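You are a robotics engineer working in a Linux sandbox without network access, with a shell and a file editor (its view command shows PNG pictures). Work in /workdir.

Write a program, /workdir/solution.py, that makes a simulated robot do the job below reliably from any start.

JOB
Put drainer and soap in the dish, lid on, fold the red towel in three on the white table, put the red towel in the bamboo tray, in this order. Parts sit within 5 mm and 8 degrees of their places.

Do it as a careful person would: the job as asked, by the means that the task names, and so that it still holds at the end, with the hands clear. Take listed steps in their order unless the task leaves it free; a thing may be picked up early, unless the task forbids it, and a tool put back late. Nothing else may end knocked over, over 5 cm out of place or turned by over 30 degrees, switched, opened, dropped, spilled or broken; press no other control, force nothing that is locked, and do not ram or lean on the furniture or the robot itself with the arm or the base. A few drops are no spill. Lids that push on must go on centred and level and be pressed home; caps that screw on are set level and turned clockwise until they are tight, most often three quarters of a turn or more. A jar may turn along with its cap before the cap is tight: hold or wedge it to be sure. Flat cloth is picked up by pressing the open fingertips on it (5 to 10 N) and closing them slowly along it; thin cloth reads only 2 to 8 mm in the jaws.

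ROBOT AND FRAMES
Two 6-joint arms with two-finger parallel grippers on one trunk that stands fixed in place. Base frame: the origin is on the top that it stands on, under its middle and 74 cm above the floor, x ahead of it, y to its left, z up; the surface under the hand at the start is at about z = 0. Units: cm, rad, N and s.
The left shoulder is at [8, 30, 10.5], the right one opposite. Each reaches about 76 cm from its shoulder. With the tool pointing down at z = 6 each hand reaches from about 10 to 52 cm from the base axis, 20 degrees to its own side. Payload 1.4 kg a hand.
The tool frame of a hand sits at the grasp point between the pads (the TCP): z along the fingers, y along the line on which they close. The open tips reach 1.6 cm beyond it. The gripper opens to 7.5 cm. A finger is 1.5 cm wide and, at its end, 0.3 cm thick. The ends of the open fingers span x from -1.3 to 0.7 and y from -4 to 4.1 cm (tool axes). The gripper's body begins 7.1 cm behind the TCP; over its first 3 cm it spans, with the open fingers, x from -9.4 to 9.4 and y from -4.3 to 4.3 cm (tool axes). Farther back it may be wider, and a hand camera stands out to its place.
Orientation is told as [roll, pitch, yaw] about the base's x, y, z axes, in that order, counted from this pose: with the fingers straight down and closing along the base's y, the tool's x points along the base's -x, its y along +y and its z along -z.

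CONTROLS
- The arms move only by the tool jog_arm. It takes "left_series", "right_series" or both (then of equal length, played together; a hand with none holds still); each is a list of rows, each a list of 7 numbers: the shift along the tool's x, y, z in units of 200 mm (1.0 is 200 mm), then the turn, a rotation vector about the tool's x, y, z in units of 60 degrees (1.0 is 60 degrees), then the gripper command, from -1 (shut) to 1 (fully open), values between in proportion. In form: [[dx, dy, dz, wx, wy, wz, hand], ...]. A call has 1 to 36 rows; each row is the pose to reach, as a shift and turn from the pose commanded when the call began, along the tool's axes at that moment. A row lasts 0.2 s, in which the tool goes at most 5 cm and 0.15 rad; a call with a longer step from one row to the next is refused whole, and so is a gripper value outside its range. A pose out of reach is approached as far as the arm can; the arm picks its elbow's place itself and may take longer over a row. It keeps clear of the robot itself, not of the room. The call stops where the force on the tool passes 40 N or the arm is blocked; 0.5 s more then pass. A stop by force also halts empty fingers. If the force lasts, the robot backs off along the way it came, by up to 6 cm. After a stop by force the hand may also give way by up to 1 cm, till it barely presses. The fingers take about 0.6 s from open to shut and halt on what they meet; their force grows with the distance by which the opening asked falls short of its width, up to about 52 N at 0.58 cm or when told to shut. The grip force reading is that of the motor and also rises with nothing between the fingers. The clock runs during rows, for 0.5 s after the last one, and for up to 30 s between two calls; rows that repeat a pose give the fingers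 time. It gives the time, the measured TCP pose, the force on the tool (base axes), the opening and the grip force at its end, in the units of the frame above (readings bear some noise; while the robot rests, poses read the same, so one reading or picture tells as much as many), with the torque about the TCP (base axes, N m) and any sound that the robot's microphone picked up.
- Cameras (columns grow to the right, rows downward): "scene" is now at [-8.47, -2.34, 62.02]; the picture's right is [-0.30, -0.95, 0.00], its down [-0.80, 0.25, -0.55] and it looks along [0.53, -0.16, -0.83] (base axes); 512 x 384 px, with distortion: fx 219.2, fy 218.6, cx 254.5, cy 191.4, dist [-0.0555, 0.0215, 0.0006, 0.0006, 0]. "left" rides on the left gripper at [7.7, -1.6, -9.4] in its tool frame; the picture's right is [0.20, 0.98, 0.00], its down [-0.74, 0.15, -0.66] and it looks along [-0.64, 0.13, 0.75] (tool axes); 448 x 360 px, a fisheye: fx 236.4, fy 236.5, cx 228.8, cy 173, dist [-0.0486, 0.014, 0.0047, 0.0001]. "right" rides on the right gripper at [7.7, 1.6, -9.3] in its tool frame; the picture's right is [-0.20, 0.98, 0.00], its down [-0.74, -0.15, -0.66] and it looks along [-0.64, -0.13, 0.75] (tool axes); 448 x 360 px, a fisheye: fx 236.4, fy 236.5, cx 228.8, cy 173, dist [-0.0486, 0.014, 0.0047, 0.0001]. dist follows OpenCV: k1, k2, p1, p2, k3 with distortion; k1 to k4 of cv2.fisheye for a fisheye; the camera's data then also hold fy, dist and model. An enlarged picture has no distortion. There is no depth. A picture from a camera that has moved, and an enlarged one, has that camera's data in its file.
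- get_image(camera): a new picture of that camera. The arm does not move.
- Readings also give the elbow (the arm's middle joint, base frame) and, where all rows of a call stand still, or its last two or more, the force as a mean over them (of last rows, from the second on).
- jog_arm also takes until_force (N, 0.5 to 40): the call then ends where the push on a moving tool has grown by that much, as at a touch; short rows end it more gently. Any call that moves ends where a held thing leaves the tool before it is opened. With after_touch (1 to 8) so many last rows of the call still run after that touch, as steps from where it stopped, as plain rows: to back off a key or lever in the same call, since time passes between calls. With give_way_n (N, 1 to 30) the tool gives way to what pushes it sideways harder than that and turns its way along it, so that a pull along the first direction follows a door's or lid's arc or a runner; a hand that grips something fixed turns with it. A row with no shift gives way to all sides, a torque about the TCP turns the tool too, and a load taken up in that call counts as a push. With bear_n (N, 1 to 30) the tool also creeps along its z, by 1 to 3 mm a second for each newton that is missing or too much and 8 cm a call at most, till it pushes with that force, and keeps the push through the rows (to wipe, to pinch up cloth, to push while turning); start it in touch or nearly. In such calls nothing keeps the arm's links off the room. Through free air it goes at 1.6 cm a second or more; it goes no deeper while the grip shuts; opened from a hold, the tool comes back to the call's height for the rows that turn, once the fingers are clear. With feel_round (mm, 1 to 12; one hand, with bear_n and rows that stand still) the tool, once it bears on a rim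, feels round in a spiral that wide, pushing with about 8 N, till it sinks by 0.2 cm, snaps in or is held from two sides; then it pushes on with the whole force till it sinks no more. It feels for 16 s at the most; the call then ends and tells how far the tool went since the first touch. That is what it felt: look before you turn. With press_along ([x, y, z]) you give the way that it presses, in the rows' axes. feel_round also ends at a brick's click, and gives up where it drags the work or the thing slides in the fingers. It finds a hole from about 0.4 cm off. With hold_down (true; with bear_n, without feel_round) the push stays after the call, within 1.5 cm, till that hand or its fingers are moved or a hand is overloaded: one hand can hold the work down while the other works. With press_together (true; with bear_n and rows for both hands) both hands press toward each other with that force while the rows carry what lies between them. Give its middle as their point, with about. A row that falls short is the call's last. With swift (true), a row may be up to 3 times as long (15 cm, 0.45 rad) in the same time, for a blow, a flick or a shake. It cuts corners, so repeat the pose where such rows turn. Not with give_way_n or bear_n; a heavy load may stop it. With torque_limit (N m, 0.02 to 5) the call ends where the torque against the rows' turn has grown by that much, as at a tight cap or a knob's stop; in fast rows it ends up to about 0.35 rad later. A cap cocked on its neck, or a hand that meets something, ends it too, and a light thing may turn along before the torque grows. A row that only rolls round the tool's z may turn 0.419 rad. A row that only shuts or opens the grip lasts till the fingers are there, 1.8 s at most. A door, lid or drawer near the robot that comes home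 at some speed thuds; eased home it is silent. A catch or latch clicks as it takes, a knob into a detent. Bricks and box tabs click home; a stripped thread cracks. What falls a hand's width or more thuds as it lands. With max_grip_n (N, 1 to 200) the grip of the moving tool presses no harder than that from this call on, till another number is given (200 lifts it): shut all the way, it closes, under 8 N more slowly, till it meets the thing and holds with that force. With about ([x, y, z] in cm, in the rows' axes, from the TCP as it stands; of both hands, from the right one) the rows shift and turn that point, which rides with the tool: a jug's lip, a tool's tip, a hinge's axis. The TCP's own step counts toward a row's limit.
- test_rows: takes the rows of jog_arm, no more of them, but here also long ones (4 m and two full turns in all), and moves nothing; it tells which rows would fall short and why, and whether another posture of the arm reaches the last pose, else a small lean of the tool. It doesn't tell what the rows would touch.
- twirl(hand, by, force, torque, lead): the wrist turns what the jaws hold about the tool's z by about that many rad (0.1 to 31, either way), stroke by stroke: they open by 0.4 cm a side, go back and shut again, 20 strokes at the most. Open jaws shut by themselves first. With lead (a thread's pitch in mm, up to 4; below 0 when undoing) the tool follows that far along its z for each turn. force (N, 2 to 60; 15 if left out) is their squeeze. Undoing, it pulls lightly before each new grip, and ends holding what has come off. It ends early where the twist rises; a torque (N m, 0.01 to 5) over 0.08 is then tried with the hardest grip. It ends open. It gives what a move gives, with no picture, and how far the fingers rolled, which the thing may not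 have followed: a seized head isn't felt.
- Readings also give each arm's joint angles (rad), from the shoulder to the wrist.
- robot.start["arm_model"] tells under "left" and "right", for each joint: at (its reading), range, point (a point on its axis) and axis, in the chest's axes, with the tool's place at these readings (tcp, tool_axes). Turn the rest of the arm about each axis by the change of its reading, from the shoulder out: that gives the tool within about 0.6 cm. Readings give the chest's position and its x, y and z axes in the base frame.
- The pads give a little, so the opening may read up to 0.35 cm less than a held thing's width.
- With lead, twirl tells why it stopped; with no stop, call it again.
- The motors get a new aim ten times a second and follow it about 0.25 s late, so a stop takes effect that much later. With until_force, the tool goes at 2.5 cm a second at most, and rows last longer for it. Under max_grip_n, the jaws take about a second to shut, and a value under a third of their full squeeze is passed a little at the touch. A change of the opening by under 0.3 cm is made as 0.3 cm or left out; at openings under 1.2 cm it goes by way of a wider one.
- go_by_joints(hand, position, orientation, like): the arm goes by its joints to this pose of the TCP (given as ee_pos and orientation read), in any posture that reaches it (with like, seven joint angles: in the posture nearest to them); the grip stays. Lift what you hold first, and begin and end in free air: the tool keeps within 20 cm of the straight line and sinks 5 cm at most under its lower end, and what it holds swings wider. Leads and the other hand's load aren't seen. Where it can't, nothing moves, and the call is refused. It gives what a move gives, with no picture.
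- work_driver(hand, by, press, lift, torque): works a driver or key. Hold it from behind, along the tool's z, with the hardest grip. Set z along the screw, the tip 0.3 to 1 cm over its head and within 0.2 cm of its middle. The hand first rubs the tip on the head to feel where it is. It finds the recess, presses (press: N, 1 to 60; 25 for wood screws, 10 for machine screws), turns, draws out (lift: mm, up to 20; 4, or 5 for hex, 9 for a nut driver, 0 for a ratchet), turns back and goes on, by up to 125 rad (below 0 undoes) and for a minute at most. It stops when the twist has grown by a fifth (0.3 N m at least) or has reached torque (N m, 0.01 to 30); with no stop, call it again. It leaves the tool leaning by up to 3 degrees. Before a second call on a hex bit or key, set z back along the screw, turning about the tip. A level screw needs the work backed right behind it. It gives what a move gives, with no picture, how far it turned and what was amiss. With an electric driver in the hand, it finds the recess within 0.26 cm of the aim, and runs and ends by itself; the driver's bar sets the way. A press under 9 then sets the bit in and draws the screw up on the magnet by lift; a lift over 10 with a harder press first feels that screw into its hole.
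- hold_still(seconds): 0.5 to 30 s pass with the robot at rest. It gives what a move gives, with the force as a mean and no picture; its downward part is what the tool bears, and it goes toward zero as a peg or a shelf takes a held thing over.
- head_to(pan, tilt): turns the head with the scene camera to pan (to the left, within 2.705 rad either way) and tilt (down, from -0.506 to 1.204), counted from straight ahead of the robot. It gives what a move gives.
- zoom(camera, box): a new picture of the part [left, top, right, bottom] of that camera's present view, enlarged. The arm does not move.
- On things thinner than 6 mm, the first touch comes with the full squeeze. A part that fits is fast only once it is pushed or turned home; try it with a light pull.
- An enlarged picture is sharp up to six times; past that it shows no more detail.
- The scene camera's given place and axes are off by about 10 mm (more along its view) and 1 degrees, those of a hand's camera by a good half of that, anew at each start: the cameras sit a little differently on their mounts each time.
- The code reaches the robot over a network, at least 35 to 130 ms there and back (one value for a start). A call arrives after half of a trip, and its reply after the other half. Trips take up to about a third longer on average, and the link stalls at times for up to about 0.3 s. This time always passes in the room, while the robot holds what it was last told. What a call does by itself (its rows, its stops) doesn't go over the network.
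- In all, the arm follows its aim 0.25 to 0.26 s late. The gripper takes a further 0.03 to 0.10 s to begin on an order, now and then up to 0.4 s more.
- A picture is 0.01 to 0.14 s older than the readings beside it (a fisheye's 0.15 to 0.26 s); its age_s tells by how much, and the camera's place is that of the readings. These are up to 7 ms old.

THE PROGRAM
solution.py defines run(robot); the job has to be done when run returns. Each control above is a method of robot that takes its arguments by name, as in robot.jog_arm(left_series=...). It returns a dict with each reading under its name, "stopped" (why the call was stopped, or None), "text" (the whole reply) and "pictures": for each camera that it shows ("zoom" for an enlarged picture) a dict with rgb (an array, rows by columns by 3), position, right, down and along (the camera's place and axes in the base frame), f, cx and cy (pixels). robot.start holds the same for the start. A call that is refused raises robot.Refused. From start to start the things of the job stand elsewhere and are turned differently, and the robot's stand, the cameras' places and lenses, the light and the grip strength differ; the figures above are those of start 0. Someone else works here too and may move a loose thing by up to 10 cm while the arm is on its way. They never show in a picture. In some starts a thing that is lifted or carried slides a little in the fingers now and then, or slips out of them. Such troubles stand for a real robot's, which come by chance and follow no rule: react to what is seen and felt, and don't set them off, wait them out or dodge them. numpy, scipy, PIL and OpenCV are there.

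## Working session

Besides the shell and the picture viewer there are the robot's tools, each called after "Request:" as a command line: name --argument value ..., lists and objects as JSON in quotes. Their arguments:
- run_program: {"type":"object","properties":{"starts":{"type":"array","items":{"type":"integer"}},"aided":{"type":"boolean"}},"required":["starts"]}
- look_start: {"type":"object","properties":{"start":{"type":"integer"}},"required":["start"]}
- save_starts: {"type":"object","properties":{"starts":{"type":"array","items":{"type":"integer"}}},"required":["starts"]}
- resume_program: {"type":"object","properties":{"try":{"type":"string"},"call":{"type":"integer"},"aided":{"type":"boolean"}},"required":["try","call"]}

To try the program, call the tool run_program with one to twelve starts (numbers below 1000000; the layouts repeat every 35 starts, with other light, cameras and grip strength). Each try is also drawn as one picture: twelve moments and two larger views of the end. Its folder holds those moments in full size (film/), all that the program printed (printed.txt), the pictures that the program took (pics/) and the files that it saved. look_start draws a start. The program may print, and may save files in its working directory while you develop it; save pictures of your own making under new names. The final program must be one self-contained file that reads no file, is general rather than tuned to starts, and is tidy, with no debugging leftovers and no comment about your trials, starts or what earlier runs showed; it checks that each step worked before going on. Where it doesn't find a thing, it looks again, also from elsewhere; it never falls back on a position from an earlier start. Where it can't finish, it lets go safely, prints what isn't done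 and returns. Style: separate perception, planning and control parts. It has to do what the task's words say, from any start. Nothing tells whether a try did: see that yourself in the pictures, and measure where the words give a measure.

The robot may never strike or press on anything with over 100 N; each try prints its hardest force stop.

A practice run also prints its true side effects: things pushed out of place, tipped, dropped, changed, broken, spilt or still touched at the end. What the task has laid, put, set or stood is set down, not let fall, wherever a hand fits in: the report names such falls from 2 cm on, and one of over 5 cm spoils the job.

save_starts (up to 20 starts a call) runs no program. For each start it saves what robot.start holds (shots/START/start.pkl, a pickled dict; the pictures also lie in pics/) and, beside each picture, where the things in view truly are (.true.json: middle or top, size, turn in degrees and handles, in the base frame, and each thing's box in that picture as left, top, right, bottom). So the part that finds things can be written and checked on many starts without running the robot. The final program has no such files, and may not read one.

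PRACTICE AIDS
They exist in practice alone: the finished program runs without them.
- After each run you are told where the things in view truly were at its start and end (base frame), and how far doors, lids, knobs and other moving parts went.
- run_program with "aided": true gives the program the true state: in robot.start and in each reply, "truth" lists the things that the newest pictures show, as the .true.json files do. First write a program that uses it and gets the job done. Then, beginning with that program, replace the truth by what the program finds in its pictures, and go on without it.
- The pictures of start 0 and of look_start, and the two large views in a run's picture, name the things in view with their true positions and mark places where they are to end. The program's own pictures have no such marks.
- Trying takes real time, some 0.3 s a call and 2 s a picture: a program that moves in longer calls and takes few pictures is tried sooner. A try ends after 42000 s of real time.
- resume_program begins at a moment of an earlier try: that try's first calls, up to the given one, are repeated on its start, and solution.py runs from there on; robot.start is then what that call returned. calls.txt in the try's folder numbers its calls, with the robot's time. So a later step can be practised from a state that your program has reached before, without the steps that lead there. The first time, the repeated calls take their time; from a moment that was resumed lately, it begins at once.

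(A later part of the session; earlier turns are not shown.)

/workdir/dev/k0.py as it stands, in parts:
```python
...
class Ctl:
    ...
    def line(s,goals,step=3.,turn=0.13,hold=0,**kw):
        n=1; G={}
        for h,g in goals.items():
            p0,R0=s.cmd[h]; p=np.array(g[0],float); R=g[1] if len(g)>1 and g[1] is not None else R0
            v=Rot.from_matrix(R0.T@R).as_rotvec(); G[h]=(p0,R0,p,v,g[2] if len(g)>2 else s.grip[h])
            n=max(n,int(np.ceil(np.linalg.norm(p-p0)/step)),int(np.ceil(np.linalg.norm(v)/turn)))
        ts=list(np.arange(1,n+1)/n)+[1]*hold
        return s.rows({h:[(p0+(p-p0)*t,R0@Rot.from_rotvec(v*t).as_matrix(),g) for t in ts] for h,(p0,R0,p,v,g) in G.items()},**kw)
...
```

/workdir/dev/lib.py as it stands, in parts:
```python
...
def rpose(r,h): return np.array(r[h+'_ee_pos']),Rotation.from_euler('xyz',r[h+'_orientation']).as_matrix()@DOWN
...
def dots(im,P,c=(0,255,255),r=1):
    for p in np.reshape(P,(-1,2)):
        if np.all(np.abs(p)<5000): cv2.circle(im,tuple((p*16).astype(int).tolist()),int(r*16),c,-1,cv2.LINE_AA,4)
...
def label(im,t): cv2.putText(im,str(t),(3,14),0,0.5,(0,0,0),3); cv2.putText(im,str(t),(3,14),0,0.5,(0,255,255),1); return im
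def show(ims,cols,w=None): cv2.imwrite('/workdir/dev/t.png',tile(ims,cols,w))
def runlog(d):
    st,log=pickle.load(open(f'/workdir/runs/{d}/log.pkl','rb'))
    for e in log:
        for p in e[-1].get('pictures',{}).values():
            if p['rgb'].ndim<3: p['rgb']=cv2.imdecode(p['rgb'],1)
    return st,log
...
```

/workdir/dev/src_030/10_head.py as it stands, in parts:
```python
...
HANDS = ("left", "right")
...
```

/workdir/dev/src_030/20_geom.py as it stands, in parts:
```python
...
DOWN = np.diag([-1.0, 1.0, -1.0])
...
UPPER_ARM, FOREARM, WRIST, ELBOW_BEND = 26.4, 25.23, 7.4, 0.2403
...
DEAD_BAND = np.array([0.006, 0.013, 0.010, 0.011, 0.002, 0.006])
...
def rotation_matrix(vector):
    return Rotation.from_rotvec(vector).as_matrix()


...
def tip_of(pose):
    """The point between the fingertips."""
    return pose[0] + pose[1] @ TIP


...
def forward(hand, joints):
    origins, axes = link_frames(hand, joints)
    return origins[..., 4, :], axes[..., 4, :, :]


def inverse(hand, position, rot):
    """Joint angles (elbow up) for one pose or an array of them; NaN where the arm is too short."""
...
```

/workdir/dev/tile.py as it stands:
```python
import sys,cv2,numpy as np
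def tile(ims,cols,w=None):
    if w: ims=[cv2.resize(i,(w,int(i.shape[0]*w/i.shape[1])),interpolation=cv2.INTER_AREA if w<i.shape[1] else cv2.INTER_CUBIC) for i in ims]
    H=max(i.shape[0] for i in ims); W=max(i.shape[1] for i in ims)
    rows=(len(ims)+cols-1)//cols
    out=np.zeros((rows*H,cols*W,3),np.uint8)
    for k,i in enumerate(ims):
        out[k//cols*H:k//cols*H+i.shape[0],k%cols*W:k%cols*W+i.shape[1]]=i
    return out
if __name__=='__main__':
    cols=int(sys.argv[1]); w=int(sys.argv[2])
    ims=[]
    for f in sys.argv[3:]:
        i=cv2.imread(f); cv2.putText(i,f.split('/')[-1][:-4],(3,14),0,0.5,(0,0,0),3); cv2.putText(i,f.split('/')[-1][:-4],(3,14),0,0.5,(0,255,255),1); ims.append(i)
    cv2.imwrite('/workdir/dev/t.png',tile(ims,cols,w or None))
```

```bash
cd /workdir && for s in 68 103 45 141 142 147; do echo == $s; grep -E 'failed|FAILED|CRASH|SITS|nudge| ! ' runs/031_start$s/out.txt | cut -d' ' -f1,3- | cut -c1-110 | head -32; done
```

```text
== 68
30 SITS drainer [-0.19,0.18,0.62] 1.82 true [0.11,-0.19,0.65,-2.00,0]
58 SITS soap [0.05,-0.01,1.86] 1.20 true [-0.06,-0.08,1.95,0.00,0]
94 failed the lid cannot be lined up
139 SITS lid [0.66,0.71,1.65] 2.37 true [-0.75,-0.58,1.65,7.00,4]
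152 ! jog_arm stopped in row 3 (right hand): the held thing left the tool; the commanded pose is now the measu
153 failed the lid has slipped
195 failed the fingers did not close on the soap
207 nudge soap left 0.50 [-1.39,7.88,0.0]
212 nudged [-1.77,8.21,-0.23] [4.80,-5.00,8.70]
272 SITS drainer [-0.22,0.12,0.59] 1.72 true [0.16,-0.12,0.65,1.00,0]
333 SITS soap [0.71,-0.2,1.89] 1.34 true [-0.66,0.11,1.95,0.00,0]
366 SITS soap [0.38,-0.12,1.9] 1.21 true [-0.44,0.07,1.95,-2.00,0]
404 SITS lid [0.72,0.39,0.68] 2.64 true [-0.76,-0.19,0.95,0.00,4]
483 SITS soap [0.36,0.04,1.86] 1.80 true [-0.34,-0.13,1.95,-1.00,0]
513 SITS lid [0.22,0.17,0.36] 1.58 true [-0.20,-0.11,0.55,0.00,0]
== 103
36 SITS drainer [-0.16,0.13,0.71] 1.39 true [0.03,-0.14,0.65,-1.00,0]
66 SITS soap [0.08,0.17,1.84] 0.98 true [-0.08,-0.30,1.95,0.00,0]
102 SITS lid [0.31,-0.08,0.65] 3.40 true [-0.47,-0.16,0.95,1.00,4]
143 SITS soap [-0.01,0.15,1.83] 0.97 true [0.19,-0.25,1.95,0.00,0]
183 SITS lid [-0.08,-0.07,0.37] 0.65 true [-0.20,-0.11,0.55,0.00,0]
== 45
34 SITS drainer [0.26,0.08,0.65] 3.03 true [-0.08,-0.12,0.65,0.00,0]
48 failed the soap is not where it should be
97 SITS soap [-0.02,-0.02,1.62] 1.04 true [-0.21,0.06,1.95,-1.00,0]
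135 SITS lid [-0.08,0.22,0.41] 1.03 true [0.13,-0.18,0.55,0.00,0]
== 141
25 failed DROPPED drainer [-3.63217342  5.57530606]
40 nudge drainer right 0.00 [-7.52,2.74,0.0]
45 nudged [-8.45,3.19,-0.65] [4.40,0.00,6.90]
75 SITS drainer [0.23,0.2,0.53] 0.97 true [0.25,0.20,0.65,0.00,0]
98 failed DROPPED soap [2.43380857 1.31869642]
130 SITS soap [-0.01,-0.18,1.82] 0.37 true [0.07,-0.19,1.95,1.00,0]
162 SITS lid [0.19,-0.15,0.48] 0.25 true [0.16,-0.15,0.55,1.00,0]
== 142
25 failed DROPPED drainer [0.74266202 1.48016554]
56 SITS drainer [-0.18,0.05,0.58] 2.07 true [0.19,-0.11,0.65,1.00,0]
88 SITS soap [0.11,0.02,1.71] 0.53 true [0.09,-0.11,1.95,0.00,0]
111 failed DROPPED lid [-6.39415618  5.17334841]
163 SITS lid [-0.15,0.36,0.71] 0.45 true [0.09,-0.20,0.55,0.00,0]
== 147
25 failed DROPPED drainer [ 2.98069986 -7.88160893]
37 nudge drainer right 0.00 [-0.52,-2.95,0.0]
42 nudged [-0.25,-1.66,0.26] [6.50,3.40,14.30]
73 SITS drainer [0.0,-0.09,0.83] 3.01 true [0.09,-0.04,0.65,0.00,0]
96 failed DROPPED soap [4.72459175 2.51177956]
123 nudge soap right 0.10 [4.7,1.71,0.0]
128 nudged [4.56,1.55,-0.59] [-9.90,-2.60,5.00]
160 SITS soap [0.07,0.19,1.85] 0.39 true [-0.10,0.27,1.95,-2.00,0]
194 SITS lid [0.07,-0.21,0.59] 0.29 true [0.14,-0.18,0.55,-1.00,0]
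```

```bash
cd /workdir && for s in 140 143 144 145 146; do echo == $s; grep -E 'failed|FAILED|CRASH|SITS|nudge | ! ' runs/031_start$s/out.txt | cut -d' ' -f1,3- | cut -c1-100 | head -17; done
```

```text
== 140
23 ! jog_arm stopped in row 6 (right hand): the held thing left the tool; the commanded pose is now 
23 failed carrying the drainer was cut short
69 SITS drainer [0.02,0.44,0.82] 3.57 true [-0.05,0.44,0.95,0.00,8]
103 SITS drainer [0.02,0.39,0.57] 2.61 true [-0.05,0.44,0.65,0.00,0]
127 failed DROPPED soap [-0.95263552  6.09939478]
170 failed the soap cannot be lined up
209 failed the soap cannot be lined up
251 SITS soap [0.13,0.17,1.8] 0.52 true [0.00,0.36,1.95,-1.00,0]
274 failed DROPPED lid [-2.42575511  1.86906701]
297 failed the fingers did not close on the lid
315 failed the fingers did not close on the lid
326 failed the lid is not where it should be
337 failed the lid is not where it should be
354 failed the fingers did not close on the lid
365 failed the lid is not where it should be
376 failed the lid is not where it should be
387 failed the lid is not where it should be
== 143
37 SITS drainer [0.15,0.16,0.66] 1.07 true [0.00,0.00,0.65,1.00,0]
61 failed DROPPED soap [1.51969825 4.12202435]
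90 SITS soap [0.18,-0.27,2.19] 0.45 true [0.15,-0.38,1.95,1.00,0]
113 failed DROPPED lid [ 5.27851481 -3.01739357]
134 failed the fingers did not close on the lid
155 failed the fingers did not close on the lid
176 failed the fingers did not close on the lid
197 failed the fingers did not close on the lid
217 failed the fingers did not close on the lid
238 failed the fingers did not close on the lid
259 failed the fingers did not close on the lid
279 failed the fingers did not close on the lid
299 failed the fingers did not close on the lid
319 failed the fingers did not close on the lid
339 failed the fingers did not close on the lid
359 failed the fingers did not close on the lid
379 failed the fingers did not close on the lid
== 144
26 failed DROPPED drainer [-3.57459991 -6.07579868]
72 nudge drainer right 0.00 [-1.39,-7.88,0.0]
112 SITS drainer [-0.08,0.09,0.66] 2.06 true [0.06,0.13,0.65,0.00,0]
136 failed DROPPED soap [1.629656 1.39449 ]
150 failed the right arm finds no free way
163 failed the right arm finds no free way
176 failed the right arm finds no free way
189 nudge soap right 0.00 [1.39,-7.88,0.0]
189 failed the right arm finds no free way
202 failed the right arm finds no free way
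215 failed the right arm finds no free way
228 failed the right arm finds no free way
241 nudge soap right 0.00 [1.39,-7.88,0.0]
241 failed the right arm finds no free way
252 failed the right arm finds no free way
265 failed the right arm finds no free way
293 SITS soap [0.12,0.1,1.78] 0.07 true [0.16,0.16,1.95,0.00,0]
== 145
26 failed DROPPED drainer [ 2.25328785 -5.24051827]
88 failed the drainer is not where it should be
150 failed the drainer is not where it should be
213 failed the drainer is not where it should be
272 nudge drainer left 0.20 [-2.3,1.93,0.0]
274 failed the drainer is not where it should be
335 failed the drainer is not where it should be
397 failed the drainer is not where it should be
443 nudge drainer right 0.00 [1.39,-7.88,0.0]
491 nudge drainer right 0.00 [0.87,-4.92,0.0]
509 nudge drainer right 0.00 [0.87,-4.92,0.0]
576 failed the drainer is not where it should be
639 failed the drainer is not where it should be
701 failed the drainer is not where it should be
761 nudge drainer left 0.20 [-2.3,1.93,0.0]
763 failed the drainer is not where it should be
825 failed the drainer is not where it should be
== 146
22 ! jog_arm stopped in row 12 (right hand): the held thing left the tool; the commanded pose is now
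22 failed carrying the drainer was cut short
55 SITS drainer [-0.11,0.06,0.74] 2.30 true [0.00,0.00,0.65,1.00,0]
74 failed the fingers did not close on the soap
85 nudge soap left 0.50 [-7.52,2.74,0.0]
111 failed the fingers did not close on the soap
135 failed DROPPED soap [5.3578608  4.66405853]
144 nudge soap right 0.00 [3.83,3.21,0.0]
183 SITS soap [0.13,0.15,1.83] 0.39 true [0.12,0.07,1.95,2.00,0]
203 ! jog_arm stopped in row 9 (right hand): the held thing left the tool; the commanded pose is now
203 failed carrying the lid was cut short
243 failed the lid cannot be lined up
286 SITS lid [0.19,0.13,0.59] 0.52 true [0.25,0.14,0.55,0.00,0]
```

```bash
cd /workdir && awk '$1>=113 && $1<=136' runs/031_start143/out.txt | cut -d' ' -f1,3- | cut -c1-130; echo; awk '$1>=274 && $1<=298' runs/031_start140/out.txt | cut -d' ' -f1,3- | cut -c1-130; echo;  awk '$1>=136 && $1<=150' runs/031_start144/out.txt | cut -d' ' -f1,3- | cut -c1-130; echo; awk '$1>=127 && $1<=170' runs/031_start140/out.txt | grep -E 'relat|seat e'| cut -d' ' -f1,3- | cut -c1-130; ls runs/031_start143 | grep -E '^1[23]'; ls runs/031_start140 | grep -E '^2[89]';  ls runs/031_start145 | grep -E '^08'
```

```text
113 failed DROPPED lid [ 5.27851481 -3.01739357]
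116 found dish 0.97 [30.51,-19.05,-0.0]
118 found lid 0.60 [40.98,-35.87,0.0]
120 found dish 0.97 [30.51,-19.05,-0.0]
121 found soap 1.00 [30.08,-18.37,1.9]
122 found drainer 0.98 [30.41,-19.04,0.6]
122 seat error lid [10.47,-16.82,0.52] None [-11.28,15.54,-0.05,29.00,148]
122 plan lid right 0.00 2.00 True
125 fit dish 1.00 0.77 [-0.15,0.88,-0.08] [0.85,0.09,-0.2]
127 fit lid 0.77 0.76 [-0.84,-0.25,0.66] [2.39,-1.85,0.65]
129 fit lid 0.72 0.68 [-0.25,-0.07,0.17] [0.63,-2.49,-0.75]
131 at grip [0.36,1.22,1.8]
132 width 0.00 28.30
134 failed the fingers did not close on the lid

274 failed DROPPED lid [-2.42575511  1.86906701]
279 found dish 0.51 [34.52,-37.81,0.0]
282 found lid 0.50 None
288 found lid 0.55 [35.61,-34.37,0.0]
288 seat error lid [1.08,3.45,-0.93] None [-1.31,4.40,1.55,-5.00,29]
288 plan lid right 0.00 2.00 False
290 fit lid 0.57 0.44 [-2.66,0.35,0.6] [-1.07,1.33,-21.95]
292 fit lid 0.59 0.41 [-0.13,0.47,-0.32] [1.29,1.13,-3.53]
294 at grip [0.87,-0.36,2.4]
295 width 0.00 1.30
297 failed the fingers did not close on the lid

136 failed DROPPED soap [1.629656 1.39449 ]
139 found dish 0.95 [34.21,-27.76,0.0]
140 found lid 1.00 [17.66,-12.43,-0.0]
142 found dish 0.96 [34.21,-27.75,0.0]
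145 found soap 0.65 [-8.03,-1.87,0.0]
147 found drainer 0.67 [34.06,-27.7,0.6]
150 found drainer 0.67 [34.09,-27.73,0.6]
150 seat error soap [-42.24,25.87,-1.05] None [1.88,-1.15,1.95,-25.00,0]
150 plan soap right 0.38 4.00 True
150 failed the right arm finds no free way

144 seat error soap [-1.63,7.65,-0.23] None [5.48,5.70,0.65,-13.00,20]
155 relative [0.36,-0.53,3.53] -3.74 true [0.30,-0.64,3.35,-4.00,13]
157 relative [0.01,0.08,2.97] -0.10 true [0.06,0.28,2.85,-1.00,12]
159 relative [0.15,0.47,2.69] 0.41 true [0.00,0.36,2.35,-1.00,12]
161 relative [0.03,0.4,2.46] 0.39 true [0.00,0.36,2.35,-1.00,11]
163 relative [0.04,0.43,2.56] 0.78 true [-0.03,0.22,2.35,-1.00,10]
165 relative [0.08,0.41,2.57] 0.23 true [-0.03,0.22,2.35,-2.00,9]
167 relative [0.11,0.42,2.58] 0.18 true [-0.03,0.22,2.25,-2.00,9]
169 relative [0.11,0.42,2.59] -0.28 true [-0.03,0.22,2.25,-2.00,8]
125_dish.jpg
127_lid.jpg
129_lid.jpg
290_lid.jpg
292_lid.jpg
088_drainer.jpg
```

```bash
cd /workdir && for r in "68 78 94" "68 320 333" "68 388 404" "146 225 243"; do set -- $r; awk -v a=$2 -v b=$3 '$1>=a && $1<=b' runs/031_start$1/out.txt | grep -E 'relat|SITS'| cut -d' ' -f1,3- | cut -c1-130; echo; done; awk '$1>=62 && $1<=111' runs/031_start146/out.txt | grep -v found | cut -d' ' -f1,3- | cut -c1-130
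cat > dev/t39.py <<'E'
exec(open('/workdir/dev/lib.py').read())
st,log=runlog(sys.argv[1]); h=sys.argv[2]; last=None
for e in log[int(sys.argv[3])-1:int(sys.argv[4])]:
    r=e[-1]
    if e[1]=='jog_arm':
        rows=np.array(e[2].get(h+'_series',[[0]*7])); p,R=rpose(r,h)
        print(e[0],len(rows),'cmd',R@rows[-1,:3]*20,'%.1f'%rows[-1,6],'got',p-last if last is not None else p,np.round(np.delete(r[h+'_joint angles'],2),3).tolist(),r[h+'_wrist_force']); last=p
E
python3 dev/t39.py 031_start68 right 322 333; python3 dev/t39.py 031_start68 right 392 404
```

```text
79 relative [-0.18,-0.01,5.0] 2.57 true [0.25,-0.17,5.25,3.00,2]
81 relative [-0.73,0.09,1.62] -0.49 true [0.69,-0.23,1.85,0.00,3]
83 relative [-0.48,0.15,1.45] -0.14 true [0.41,-0.28,1.75,0.00,4]
85 relative [-0.47,0.14,1.49] -0.07 true [0.33,-0.22,1.75,1.00,4]
87 relative [-0.44,-0.12,1.6] 0.36 true [0.36,-0.00,1.85,1.00,4]
89 relative [-0.26,-0.05,1.41] -0.50 true [0.14,0.03,1.65,0.00,3]
91 relative [-0.44,-0.06,1.36] -0.40 true [0.36,-0.00,1.65,0.00,3]
93 relative [-0.46,-0.07,1.51] -0.29 true [0.36,-0.00,1.75,0.00,4]

321 relative [-0.28,0.28,2.3] -0.05 true [-0.18,-0.24,2.35,0.00,1]
323 relative [-0.0,-0.22,2.13] -0.18 true [-0.18,0.26,2.15,-1.00,1]
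325 relative [-0.13,-0.24,2.35] -0.41 true [-0.04,0.28,2.35,-1.00,1]
327 relative [-0.28,-0.03,2.5] -0.04 true [-0.08,0.06,2.35,0.00,2]
329 relative [-0.22,-0.06,2.19] 0.25 true [-0.16,0.12,2.05,0.00,2]
333 SITS soap [0.71,-0.2,1.89] 1.34 true [-0.66,0.11,1.95,0.00,0]

389 relative [-0.26,0.28,1.45] -0.81 true [0.21,-0.40,1.45,-1.00,2]
391 relative [-0.18,0.13,1.29] -0.45 true [0.18,-0.26,1.35,0.00,2]
393 relative [-0.23,0.05,1.16] -0.15 true [0.00,0.00,1.25,0.00,2]
395 relative [-0.24,0.01,1.13] 0.08 true [0.00,0.00,1.15,0.00,3]
397 relative [-0.28,0.08,0.8] -1.88 true [0.00,0.00,0.65,0.00,2]
399 relative [-0.13,-0.14,1.47] -0.96 true [-0.10,0.20,1.45,1.00,2]
404 SITS lid [0.72,0.39,0.68] 2.64 true [-0.76,-0.19,0.95,0.00,4]

228 relative [0.43,0.22,5.43] -5.02 true [0.49,0.28,5.35,-4.00,1]
230 relative [-0.05,0.22,5.2] -0.30 true [0.08,0.29,5.15,0.00,1]
232 relative [0.25,0.34,1.53] -0.10 true [0.42,0.41,1.55,0.00,1]
234 relative [0.37,0.36,1.64] -0.01 true [0.42,0.41,1.65,0.00,1]
236 relative [0.47,0.38,1.86] 0.03 true [0.54,0.48,1.85,0.00,0]
238 relative [-0.12,0.27,1.65] -0.15 true [-0.12,0.34,1.65,0.00,1]
240 relative [0.16,0.35,1.91] -0.10 true [0.32,0.43,1.85,0.00,0]
242 relative [0.23,0.36,1.85] -0.21 true [0.23,0.46,1.85,0.00,0]

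65 seat error drainer [-0.06,0.04,0.01] [-0.12,0.02,0.0] [0.00,0.00,0.65,1.00,0]
65 plan soap left 0.60 6.20 True
67 fit soap 0.99 1.00 [-0.09,-0.92,0.19] [2.13,-1.53,-2.44]
69 fit soap 0.98 0.97 [0.07,-0.13,-0.0] [0.35,-0.38,-0.56]
71 at grip [0.33,-0.4,1.21]
72 width 0.00 24.60
74 failed the fingers did not close on the soap
85 seat error soap [30.8,26.03,-0.4] None [36.48,17.14,0.05,-24.00,0]
85 nudge soap left 0.50 [-7.52,2.74,0.0]
87 fit soap 0.99 1.00 [0.59,-1.06,0.26] [-0.16,-2.97,-0.69]
90 nudged [-8.51,2.78,0.26] [6.30,-2.90,8.90]
102 seat error soap [22.14,29.72,-0.39] None [29.13,22.94,0.05,-23.00,0]
102 plan soap left 0.60 6.20 True
104 fit soap 0.96 0.77 [0.13,-0.92,0.17] [3.8,-1.63,-1.96]
106 fit soap 0.89 0.85 [0.1,-0.6,-0.06] [0.79,-0.2,-0.57]
108 at grip [-0.19,-0.2,1.24]
109 width 0.00 19.30
111 failed the fingers did not close on the soap
322 1 cmd [ 0.29 -0.12  0.1 ] -1.0 got [55.52 -8.46  4.68] [0.387, 0.791, 1.075, 0.761, 1.456, -0.168] [4.9, 2.4, 1.0]
324 2 cmd [-0.35  0.55  1.13] -1.0 got [-0.25  0.17  0.2 ] [0.393, 0.791, 1.065, 0.78, 1.456, -0.166] [-5.0, -2.9, -3.2]
326 2 cmd [-0.26  0.2  -1.04] -1.0 got [-0.12  0.15 -0.01] [0.396, 0.796, 1.051, 0.794, 1.454, -0.173] [-12.9, -5.3, -3.2]
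328 1 cmd [ 0.16 -0.09 -0.25] -1.0 got [ 0.12  0.06 -0.33] [0.396, 0.81, 1.04, 0.796, 1.456, -0.171] [-12.5, -5.2, -3.2]
330 2 cmd [ 0.5   0.35 -0.69] -1.0 got [0.45 0.25 0.  ] [0.398, 0.815, 1.035, 0.777, 1.456, -0.169] [1.6, 0.6, 0.9]
331 1 cmd [0. 0. 0.] 0.6 got [-0.01  0.01 -0.01] [0.398, 0.815, 1.035, 0.777, 1.456, -0.166] [-0.4, -1.3, 1.1]
332 3 cmd [-0.05 -0.37  3.36] 0.6 got [-0.03 -0.21  2.54] [0.394, 0.822, 0.923, 0.892, 1.456, -0.168] [-10.3, -4.2, -3.3]
392 1 cmd [ 0.08 -0.16 -0.05] -1.0 got [55.49 -8.07  7.19] [0.421, 0.756, 1.044, 0.792, 1.593, 0.052] [-11.0, -5.4, -4.8]
394 1 cmd [ 0.09  0.1  -0.01] -1.0 got [ 0.09  0.04 -0.01] [0.421, 0.782, 0.993, 0.833, 1.597, 0.052] [-8.0, -2.9, -3.5]
396 1 cmd [-0.09  0.31  0.89] -1.0 got [-0.12  0.03 -0.46] [0.422, 0.766, 1.04, 0.794, 1.595, 0.052] [4.1, 1.2, -1.0]
398 2 cmd [ 0.15 -0.41 -1.  ] -1.0 got [ 0.21 -0.16  0.67] [0.414, 0.791, 0.969, 0.855, 1.578, 0.026] [-12.4, -4.2, -3.8]
400 3 cmd [-0.16  0.44 -2.03] -1.0 got [ 0.51  0.35 -0.59] [0.415, 0.791, 1.0, 0.798, 1.573, 0.017] [-0.2, 0.9, 4.2]
401 12 cmd [-0.62 -0.38 -0.07] -1.0 got [0.02 0.13 0.06] [0.417, 0.791, 1.002, 0.792, 1.569, 0.014] [7.8, 4.3, 5.7]
402 1 cmd [0. 0. 0.] 0.1 got [ 0.17 -0.13 -0.01] [0.414, 0.787, 1.007, 0.784, 1.571, 0.014] [7.3, 3.0, 5.9]
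403 3 cmd [1.06 0.2  4.28] 0.1 got [ 0.14 -0.08  2.92] [0.412, 0.808, 0.859, 0.913, 1.571, 0.014] [-8.0, -2.6, -2.2]
```

```bash
cd /workdir && cat > dev/t40.py <<'E'
exec(open('/workdir/dev/lib.py').read())
D=[]
for k,d in enumerate(sorted(glob.glob('/workdir/runs/03[01]_start*')+glob.glob('/workdir/runs/024_start*'))):
    try: st,log=pickle.load(open(d+'/log.pkl','rb'))
    except Exception: continue
    aim={h:rpose(st,h) for h in HANDS}; last={h:np.delete(st[h+'_joint angles'],2) for h in HANDS}; lastc={h:inverse(h,*aim[h]) for h in HANDS}
    for e in log:
        r=e[-1]
        if e[1]!='jog_arm': continue
        if r['stopped'] or 'out of reach' in r['text'] or (e[0]>3 and 'left_series' in e[2] and 'right_series' in e[2]): break
        for h in HANDS:
            rows=e[2].get(h+'_series')
            if not rows: continue
            p0,R0=aim[h]; P=[(p0+R0@np.array(x[:3])*20,R0@rotation_matrix(np.array(x[3:6])*np.pi/3)) for x in rows[-2:]]
            aim[h]=P[-1]; c=inverse(h,*aim[h]); cprev=inverse(h,*P[0]) if len(rows)>1 else lastc[h]; q=np.delete(r[h+'_joint angles'],2); q2=inverse(h,*rpose(r,h))
            D.append(dict(run=k,n=e[0],h=h,c=c,cprev=cprev,c0=lastc[h],q=q,q2=q2,q0=last[h],rows=len(rows),w=r[h+'_width'],z=tip_of(rpose(r,h))[2])); last[h]=q; lastc[h]=c
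pickle.dump(D,open('/workdir/dev/lag.pkl','wb')); print(len(D))
E
python3 dev/t40.py; cat > dev/t41.py <<'E'
exec(open('/workdir/dev/lib.py').read())
D=pickle.load(open('/workdir/dev/lag.pkl','rb')); D=[d for d in D if np.isfinite(d['c']).all() and np.isfinite(d['q2']).all() and d['z']>1.2]
G=lambda k:np.array([d[k] for d in D]); c,q,q0,q2,cp,run=G('c'),G('q'),G('q0'),G('q2'),G('cprev'),G('run'); H=G('h')
print('q-q2',(q-q2).mean(0)*1e3,(q-q2).std(0)*1e3)
lag=(c-q2)*1e3; mv=q-q0
a1,a2,a3=q[:,1],q[:,1]+q[:,2]-ELBOW_BEND,q[:,1:4].sum(1)
ims=[]
for j in range(6):
    x={1:(26*np.sin(a1)+18*np.sin(a2)+5*np.sin(a3))/50,2:(25*np.sin(a2)+8*np.sin(a3))/33,3:np.sin(a3)}.get(j,np.clip(np.abs(mv[:,j])*10,0,1))
    im=np.full((400,500,3),255,np.uint8); ok=(np.abs(mv[:,j])>0.004)&((c-cp)[:,j]*mv[:,j]>0)
    for y in range(-40,41,10): cv2.line(im,(0,200-y*5),(500,200-y*5),(200,200,200) if y else (0,0,0))
    for s,col in ((1,(0,0,255)),(-1,(255,0,0))):
        m=ok&(mv[:,j]*s>0); dots(im,np.stack([100+x[m]*380,200-lag[m,j]*5],1),col,1.5); print(j,s,m.sum(),np.median(lag[m,j]).round(1),lag[m,j].std().round(1),np.polyfit(x[m],lag[m,j],1))
    ims.append(label(im,j))
show(ims,3)
E
python3 dev/t41.py
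```

```text
2417
q-q2 [ 0.06 -0.19  1.1  -0.89  0.07 -0.  ] [1.29 1.1  1.49 1.24 1.59 0.9 ]
0 1 746 4.7 10.4 [4.53 3.19]
0 -1 639 -4.3 13.5 [-9.07  0.18]
1 1 813 10.9 6.9 [15.52  2.15]
1 -1 703 -10.2 8.0 [-16.5   -6.04]
2 1 877 7.1 8.3 [17.44 -5.59]
2 -1 769 -11.5 10.1 [-39.26  19.3 ]
3 1 784 10.0 6.5 [-3.94 10.32]
3 -1 883 -9.4 7.8 [ 0.39 -9.64]
4 1 436 2.0 16.1 [-0.69 -1.18]
4 -1 365 -5.2 14.1 [-1.89  0.98]
5 1 673 6.0 6.2 [6.05 1.96]
5 -1 622 -5.4 6.0 [-5.97 -1.55]
```

View /workdir/dev/t.png

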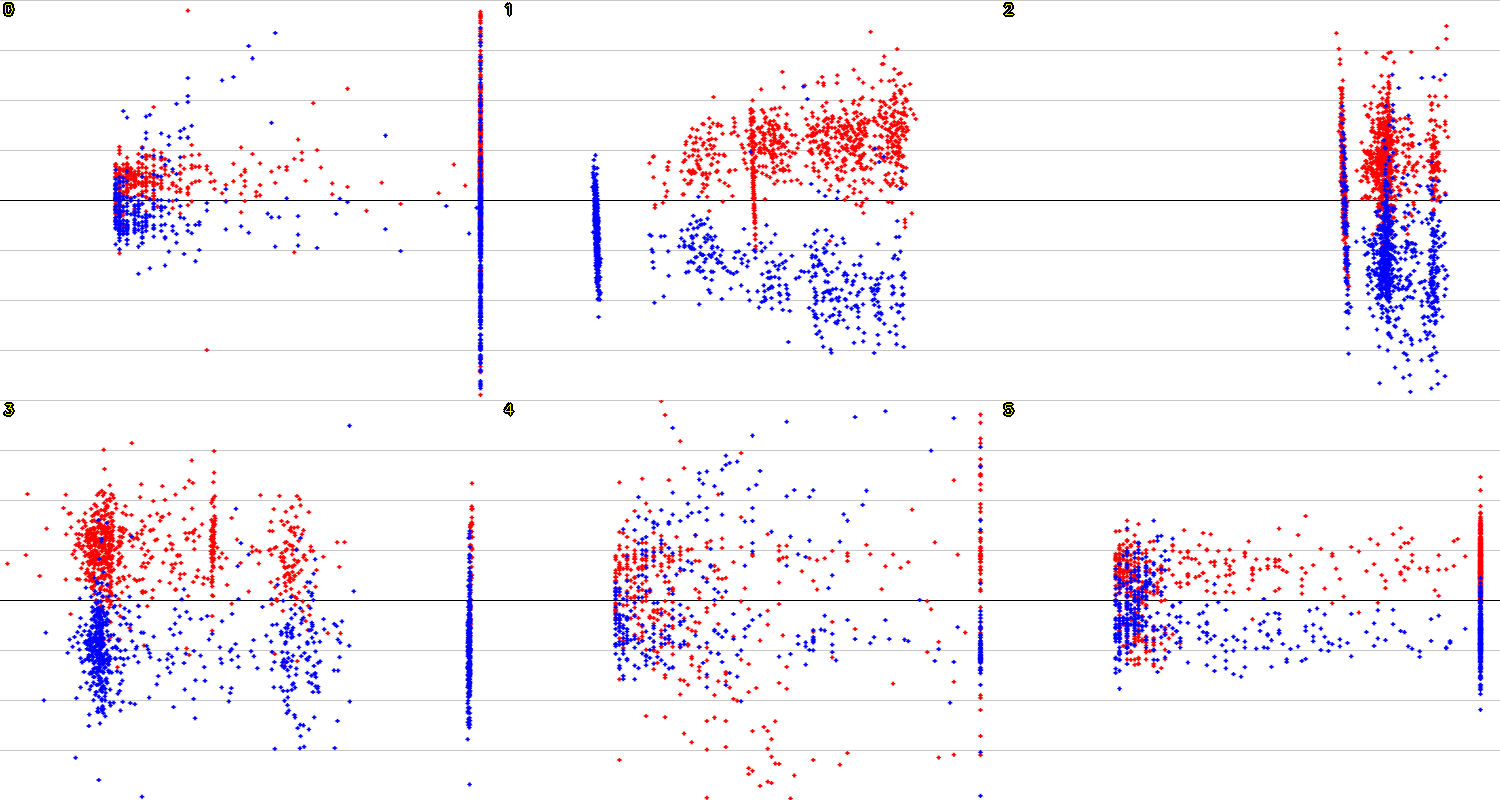

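```bash
cd /workdir && cat > dev/t42.py <<'E'
exec(open('/workdir/dev/lib.py').read())
D=pickle.load(open('/workdir/dev/lag.pkl','rb')); D=[d for d in D if np.isfinite(d['c']).all() and np.isfinite(d['q2']).all() and np.isfinite(d['cprev']).all() and d['z']>1.2]
dirs=sorted(glob.glob('/workdir/runs/03[01]_start*')+glob.glob('/workdir/runs/024_start*')); out=[]
np.set_printoptions(precision=3)
for k,d in enumerate(dirs):
    E=[e for e in D if e['run']==k and e['h']=='right']
    if len(E)<15: continue
    G=lambda k:np.array([e[k] for e in E]); c,q,q0,q2,cp=G('c'),G('q'),G('q0'),G('q2'),G('cprev'); mv=q-q0; ok=(np.abs(mv)>0.004)&((c-cp)*mv>0)
    st=pickle.load(open(d+'/log.pkl','rb'))[0]; p0,R0=rpose(st,'right'); P,R=forward('right',c)
    def cc(x): M=rotation_matrix(x[3:]); return np.nan_to_num(inverse('right',p0+x[:3]+(P-p0)@M.T,M@R))
    f=lambda x:((cc(x)-q2-DEAD_BAND*np.sign(mv))*ok).ravel()*1e3
    r=least_squares(f,np.zeros(6),loss='soft_l1',f_scale=2,x_scale=[1,1,1,.02,.02,.02]); x=r.x
    if k%2==0: print(d.split('/')[-1],len(E),'read',p0,np.array(st['right_orientation']),'cmd',(p0+x[:3]).round(2),Rotation.from_matrix(rotation_matrix(x[3:])@R0@DOWN).as_euler('xyz'),'mad %.1f -> %.1f'%(np.median(np.abs(f(0*x)[ok.ravel()])),np.median(np.abs(r.fun[ok.ravel()]))))
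    for e,c2 in zip(E,cc(x)): out.append({**e,'cprev':e['cprev']+c2-e['c'],'c':c2})
pickle.dump(out,open('/workdir/dev/lag2.pkl','wb'))
E
python3 dev/t42.py; sed -i 's/lag.pkl/lag2.pkl/' dev/t41.py; python3 dev/t41.py
```

```text
024_start38 39 read [ 39.85 -29.48  12.05] [ 0.008  0.021 -0.004] cmd [ 39.88 -29.53  12.04] [ 0.009  0.02  -0.002] mad 3.5 -> 3.3
024_start42 39 read [ 39.78 -29.45  12.  ] [ 0.012  0.026 -0.003] cmd [ 39.79 -29.48  11.99] [ 0.011  0.026 -0.004] mad 3.8 -> 3.6
024_start48 40 read [ 39.55 -29.56  12.74] [ 0.005  0.03  -0.001] cmd [ 39.49 -29.51  12.62] [ 0.008  0.031 -0.002] mad 4.0 -> 3.5
024_start50 53 read [ 39.97 -29.5   12.62] [ 0.009 -0.005 -0.007] cmd [ 39.98 -29.51  12.61] [ 0.007 -0.006 -0.006] mad 4.6 -> 3.8
024_start53 31 read [ 39.77 -29.47  12.04] [0.014 0.025 0.   ] cmd [ 39.78 -29.53  12.06] [0.01  0.024 0.   ] mad 3.8 -> 3.4
024_start63 59 read [ 39.75 -29.49  12.58] [ 0.011  0.035 -0.002] cmd [ 39.72 -29.55  12.48] [ 0.009  0.036 -0.001] mad 4.0 -> 3.5
030_start103 178 read [ 39.83 -29.51  12.43] [ 0.011  0.012 -0.004] cmd [ 39.77 -29.46  12.34] [ 0.01   0.014 -0.003] mad 4.3 -> 4.0
030_start40 35 read [ 39.76 -29.42  12.  ] [ 0.01   0.028 -0.003] cmd [ 39.7  -29.49  11.96] [ 0.007  0.028 -0.005] mad 4.7 -> 4.7
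030_start47 37 read [ 39.83 -29.52  12.03] [ 0.01   0.025 -0.002] cmd [ 39.79 -29.5   11.96] [ 0.01   0.027 -0.002] mad 2.7 -> 2.5
030_start52 41 read [ 39.61 -29.49  12.2 ] [0.014 0.031 0.009] cmd [ 39.62 -29.54  12.14] [0.012 0.033 0.008] mad 3.9 -> 3.8
030_start56 38 read [ 39.83 -29.43  12.04] [ 0.011  0.024 -0.002] cmd [ 39.76 -29.4   11.97] [ 0.01   0.025 -0.   ] mad 4.1 -> 3.5
030_start61 29 read [ 39.76 -29.51  12.02] [0.011 0.028 0.002] cmd [ 39.75 -29.53  12.02] [0.008 0.027 0.001] mad 3.5 -> 3.0
031_start103 84 read [ 39.83 -29.51  12.43] [ 0.011  0.012 -0.004] cmd [ 39.86 -29.48  12.45] [ 0.01   0.012 -0.003] mad 4.5 -> 4.4
031_start141 63 read [ 39.86 -29.44  11.97] [ 0.01   0.019 -0.002] cmd [ 39.82 -29.41  11.8 ] [ 0.012  0.022 -0.003] mad 4.4 -> 4.0
031_start143 231 read [ 39.85 -29.47  12.06] [ 0.009  0.021 -0.004] cmd [ 39.87 -29.48  12.04] [ 0.009  0.021 -0.001] mad 4.6 -> 4.1
031_start145 240 read [ 39.74 -29.44  12.01] [ 0.01   0.028 -0.003] cmd [ 40.11 -29.43  11.97] [ 0.01   0.025 -0.001] mad 9.5 -> 6.6
031_start147 70 read [ 39.72 -29.45  12.  ] [ 0.012  0.026 -0.003] cmd [ 39.74 -29.45  11.92] [ 0.011  0.028 -0.004] mad 4.4 -> 3.8
031_start45 43 read [ 39.79 -29.43  12.06] [ 0.01   0.026 -0.012] cmd [ 39.75 -29.39  11.96] [ 0.014  0.026 -0.013] mad 4.5 -> 4.3
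q-q2 [ 0.06 -0.13  1.05 -0.89  0.08 -0.  ] [1.21 1.09 1.48 1.22 1.48 0.91]
0 1 645 4.2 8.5 [-0.25  3.79]
0 -1 530 -3.1 10.7 [-1.88 -1.3 ]
1 1 734 12.1 5.7 [9.04 7.03]
1 -1 619 -10.5 8.0 [-16.09  -5.54]
2 1 799 8.7 7.6 [11.39  0.71]
2 -1 716 -10.3 8.7 [-31.02  14.04]
3 1 712 8.5 6.1 [-2.69  8.77]
3 -1 801 -11.5 7.4 [ -2.58 -10.47]
4 1 352 3.3 11.8 [-2.22  1.41]
4 -1 330 -4.8 11.5 [-0.79 -1.27]
5 1 607 5.8 5.1 [4.15 3.33]
5 -1 533 -5.6 4.8 [-3.69 -3.6 ]
```

View /workdir/dev/t.png

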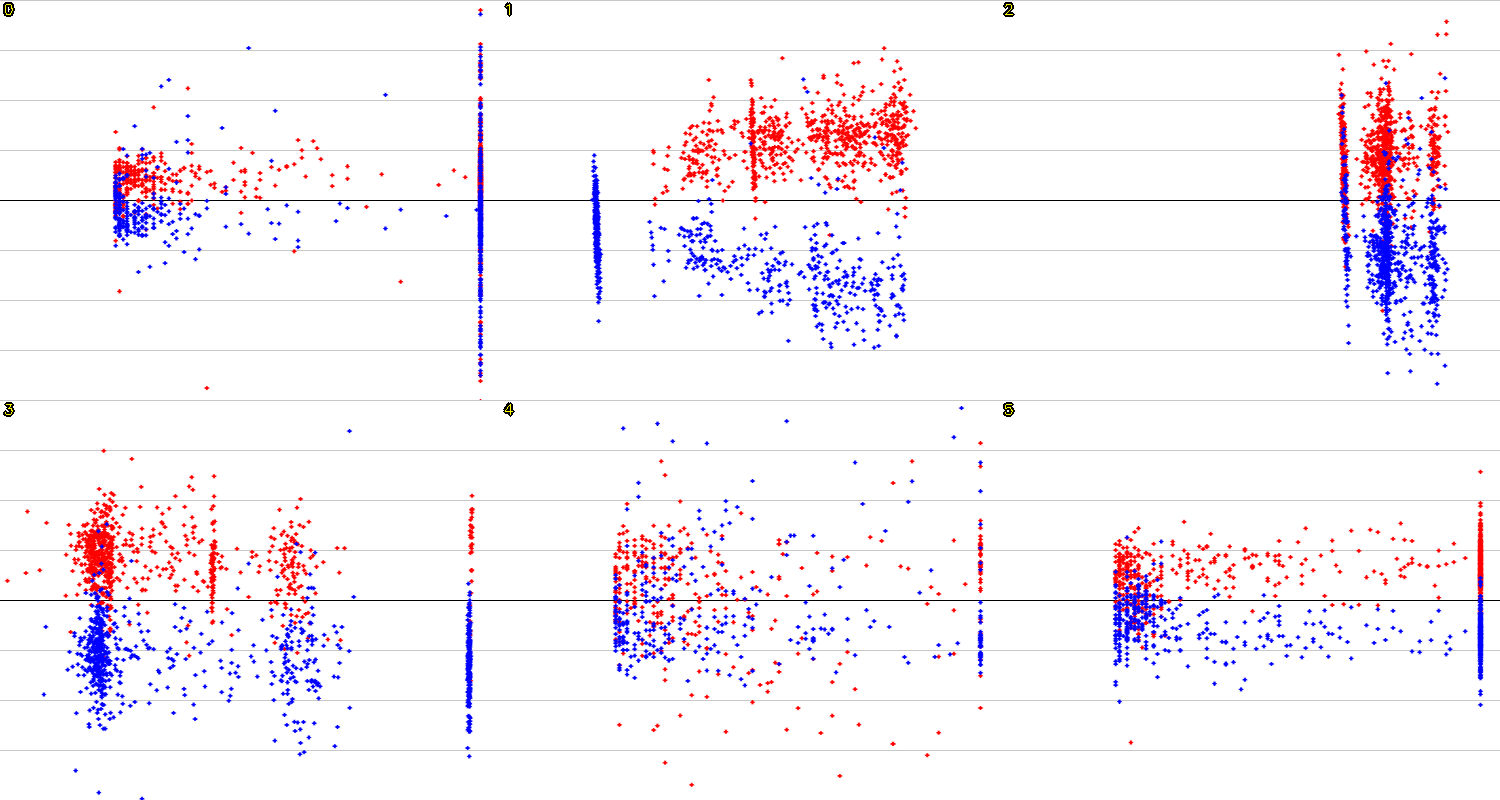

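```bash
cd /workdir && cat > dev/t43.py <<'E'
exec(open('/workdir/dev/lib.py').read())
D=pickle.load(open('/workdir/dev/lag.pkl','rb'))
dirs=sorted(glob.glob('/workdir/runs/03[01]_start*')+glob.glob('/workdir/runs/024_start*'))
k=dirs.index('/workdir/runs/'+sys.argv[1])
f=lambda a:' '.join('%5.0f'%v for v in np.clip(a*1e3,-999,999))
for e in [e for e in D if e['run']==k and e['h']=='right'][int(sys.argv[2]):int(sys.argv[3]):int(sys.argv[4])]: print('%4d %2d z%4.1f w%.1f'%(e['n'],e['rows'],e['z'],e['w']),'lag',f(e['c']-e['q2']),'| dcmd',f(e['c']-e['c0']),'| dq',f(e['q']-e['q0']))
E
python3 dev/t43.py 031_start103 0 42 1; python3 dev/t43.py 031_start145 0 240 16
```

```text
   1 10 z42.8 w7.5 lag     5     3    -7    -6     9    -2 | dcmd    -8  -999   138  -426    11   -12 | dq   -11  -999   146  -420     6   -10
  15 14 z 4.3 w7.5 lag     3    21   -22     2     9     9 | dcmd   732   999  -414  -271   178   267 | dq   730   999  -401  -278   172   255
  17  2 z 2.2 w7.5 lag     5    19     4    -9     4     8 | dcmd     5    25    57   -68    -4    45 | dq     5    30    31   -58     4    47
  19  1 z 0.6 w7.5 lag     2    -4     6   -16     4     0 | dcmd    -6   -24    68   -68     0    -5 | dq    -3    -2    65   -61     0     1
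  20  1 z 0.6 w5.1 lag    -0    -3     4    -9     4     1 | dcmd     0     0     0     0     0     0 | dq     1     0     2    -5     0     0
  21  2 z 3.0 w5.1 lag     2   -19   -20    14     0     1 | dcmd     2   -25  -107   128    -4    -0 | dq     0    -9   -84   107    -2     0
  23 12 z 2.5 w5.1 lag    -2   -13    -9     0    -9   -10 | dcmd  -337   -83   177   -76  -283  -462 | dq  -333   -90   169   -65  -272  -452
  25  1 z 3.7 w5.1 lag     5    19   -20    19     1     9 | dcmd    15    34   -60    61    18    28 | dq     9     3   -52    44     9    11
  27  2 z 2.2 w5.1 lag     3    15     1    -9    -2    -4 | dcmd     5    -0    72   -78    -3   -15 | dq     8     2    52   -49    -2    -4
  29  1 z 2.1 w5.1 lag    -2    14   -18    10     3     9 | dcmd   -10     4   -28    30     9    17 | dq    -7     5    -8    10     3     6
  31  1 z 2.2 w5.1 lag    -3     9    -3     1     1     3 | dcmd    -2    10   -19    16    -1    -7 | dq     0    14   -32    23     2     0
  33  2 z 1.9 w5.1 lag    -4    11    12   -17     3    10 | dcmd     0     8    17   -22     2     7 | dq     0     7     2    -4     0     0
  34  1 z 1.8 w7.0 lag    -3    13     2    -7     2     3 | dcmd     0     0     0     0     0     0 | dq     0     0     7    -8     0     7
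  35  4 z 4.8 w7.0 lag    -3   -17    -6     7    -2    -1 | dcmd     3   -38  -119   137    -2    -5 | dq     2    -9  -110   124     2    -4
  37 12 z43.7 w7.5 lag   -24    -6     7    18   -19     6 | dcmd  -408  -999   356   210    90   130 | dq  -386  -999   345   197   110   126
  47 12 z 4.4 w7.5 lag     2    14    -3    -3     9     5 | dcmd   910   964   301  -270   403   826 | dq   884   948   308  -248   371   825
  49  2 z 1.9 w6.6 lag    -4    12    11   -20    -2     6 | dcmd    -9    34    67   -96   -11    35 | dq    -4    35    54   -80     0    35
  51  1 z 0.8 w6.6 lag    -5    14     4    -9   -10     7 | dcmd   -18    22     6   -15   -28     4 | dq   -17    20    14   -26   -19     2
  52  1 z 0.5 w3.9 lag    -0     7     5    -8    -4     3 | dcmd     0     0     0     0     0     0 | dq    -4     7     0     0    -5     5
  53  3 z 3.5 w3.9 lag     1   -21    -5     6    -2     1 | dcmd     1   -57   -96   137     3    -2 | dq    -2   -29   -88   122    -2    -2
  55 14 z 4.2 w3.9 lag    -2    10    -6     5    -4    -6 | dcmd  -478   480  -712    77  -469  -999 | dq  -474   448  -706    77  -464  -999
  57  1 z 3.5 w3.9 lag     6   -22     8   -10     8     5 | dcmd    16   -38    51   -38    22    40 | dq     7    -5    33   -21    11    31
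  59  2 z 3.4 w3.9 lag     2    15   -14     9     3     6 | dcmd     0    43   -29    23    -2    10 | dq     5     5    -7     7     1     7
  61  1 z 3.2 w3.9 lag    -2     4     2    -2     1     1 | dcmd    -9     7    -8    -5    -3    -7 | dq    -5    16   -23     3    -1    -2
  63  1 z 2.5 w3.9 lag    -6   -12    18   -17    -2    -6 | dcmd    -5   -17    45   -42    -3    -7 | dq     0     0    31   -28     1     0
  64  1 z 2.4 w5.8 lag    -7   -10    13   -15    -2    -6 | dcmd     0     0     0     0     0     0 | dq     0     0     0     0    -1     0
  65  3 z 6.0 w5.8 lag    -1     3     3     8    -1    -2 | dcmd     8    15  -154   155     2     5 | dq     1     0  -141   131     0     0
  67 12 z43.6 w7.5 lag   -10    -4     4    18    -2     4 | dcmd  -415  -999   529    73    86   134 | dq  -406  -999   527    65    87   130
  75 11 z10.8 w7.5 lag     8    29   -34     8    11     9 | dcmd   434   999  -491  -112    59    87 | dq   419   999  -454  -103    49    82
  76  3 z 6.5 w7.5 lag     3    11    15   -18     3     6 | dcmd     6    -2   187  -173     2     6 | dq     8    16   140  -149     8     8
  78  9 z 8.5 w7.5 lag     5   -10    16     4    -9    -5 | dcmd   214  -999   999    68  -369  -577 | dq   212  -999   999    47  -357  -567
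  80  2 z 6.1 w4.6 lag    -0     9     8   -10    -8     2 | dcmd    18    33    77   -95    -5    66 | dq    24    12    86   -80    -6    59
  82  1 z 4.7 w4.6 lag    -2    -1     8   -13    -2     7 | dcmd   -14    10    44   -57     6     7 | dq   -14    21    45   -56     0     2
  83  1 z 4.7 w2.1 lag    -1     1     6    -8    -2     3 | dcmd     0     0     0     0     0     0 | dq     2    -2     0    -5     2     5
  84  2 z 7.4 w2.1 lag     1   -20   -10     1    -0     1 | dcmd    -0   -30  -128   148     2    -3 | dq    -4   -12  -108   138    -2    -1
  86 20 z 9.8 w2.1 lag    -5     3    -9    -4     5     6 | dcmd  -226   999  -999   136   358   512 | dq  -220   999  -999   140   353   508
  88  4 z 6.2 w2.1 lag     4   -18     9   -26    10    10 | dcmd    20   -27   162  -138    19    35 | dq    13    -3   140  -112    16    31
  90  2 z 6.1 w2.1 lag    -4     5   -11     1    -4    -7 | dcmd   -16    63   -91    77   -15   -20 | dq    -9    38   -70    49    -2    -4
  92  1 z 6.2 w2.1 lag     1     9   -17     5    -0     2 | dcmd    10    20   -40    32     5    18 | dq     5    18   -35    28     2    11
  94  1 z 6.2 w2.1 lag    -6    10   -16     6    -5   -11 | dcmd   -11    21   -41    34    -6   -15 | dq    -5    19   -38    29    -2    -4
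  96  2 z 6.3 w2.1 lag    -0   -20    -5   -14    -4    -8 | dcmd     7   -31    14   -29    -2    -2 | dq     2     2    -4    -3    -2    -3
  98  3 z 5.9 w2.1 lag    -2    -4    21   -17    -1     7 | dcmd    -2    -8    90   -68     5    18 | dq     0   -27    70   -68     2     3
   1 10 z43.0 w7.5 lag    -9   -12    11   -12    -2   -10 | dcmd   -10  -999   135  -427    10   -13 | dq    -2  -999   126  -415    11    -5
  75 10 z21.9 w7.5 lag   -10    13   -24    20    -5    -8 | dcmd  -800   720  -170   500     0     0 | dq  -831   704  -132   471   -33     9
 171  7 z43.0 w7.5 lag    19     7   -10     2    15    -3 | dcmd  -900     0    -0     0     0     0 | dq  -925   -13     7    -7   -15    -4
 266  8 z22.3 w7.5 lag    -8     5    -1     8    -9    -1 | dcmd    -0   720  -170   500    -0     0 | dq    -2   712  -175   489     4     2
 371 11 z43.0 w7.5 lag   -23     6   -12     7   -28    -6 | dcmd  -999     0     0     0     0     0 | dq  -999    -2    -7     4    51    10
 450 11 z42.5 w7.5 lag    19    -7    -6    -9    18    10 | dcmd    82  -511  -791   -40    16   426 | dq    56  -521  -792   -17    -5   412
 535  7 z43.1 w7.5 lag   -29     0    -3     5   -31    -3 | dcmd  -900    -0     0    -0     0     0 | dq  -855    -3   -19     2    52    15
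 631  8 z22.0 w7.5 lag   -10     7   -13    15   -11    -6 | dcmd     0   720  -170   500     0    -0 | dq     0   709  -159   480     2     7
 737 11 z43.0 w7.5 lag   -32     5   -12     9   -37   -10 | dcmd  -999     0     0    -0     0     0 | dq  -999     0    -2    -4    45    14
 821 10 z22.2 w7.5 lag    17     4    -3     7    -0     6 | dcmd   800   720  -170   500     0    -0 | dq   792   716  -175   494    12    -9
 937 10 z21.9 w7.5 lag   -19    -3    -6    12    -8   -13 | dcmd  -800   720  -170   500     0     0 | dq  -770   717  -169   496    18    10
1033  7 z42.9 w7.5 lag   -37     3   -15    12   -39   -12 | dcmd  -900    -0     0    -0     0     0 | dq  -879   -16     9    -1    28     7
1127  8 z22.2 w7.5 lag     1    -2     6     5    -2     1 | dcmd     0   720  -170   500     0    -0 | dq    14   714  -181   499    16    -2
1234 11 z43.0 w7.5 lag   -15    -2   -11    16   -20    -6 | dcmd  -999     0     0    -0     0     0 | dq  -999     1    -3    -5    36    10
1320 10 z21.8 w7.5 lag    23     5   -22    30     5    16 | dcmd   800   720  -170   500     0    -0 | dq   793   701  -141   465    15   -14
```

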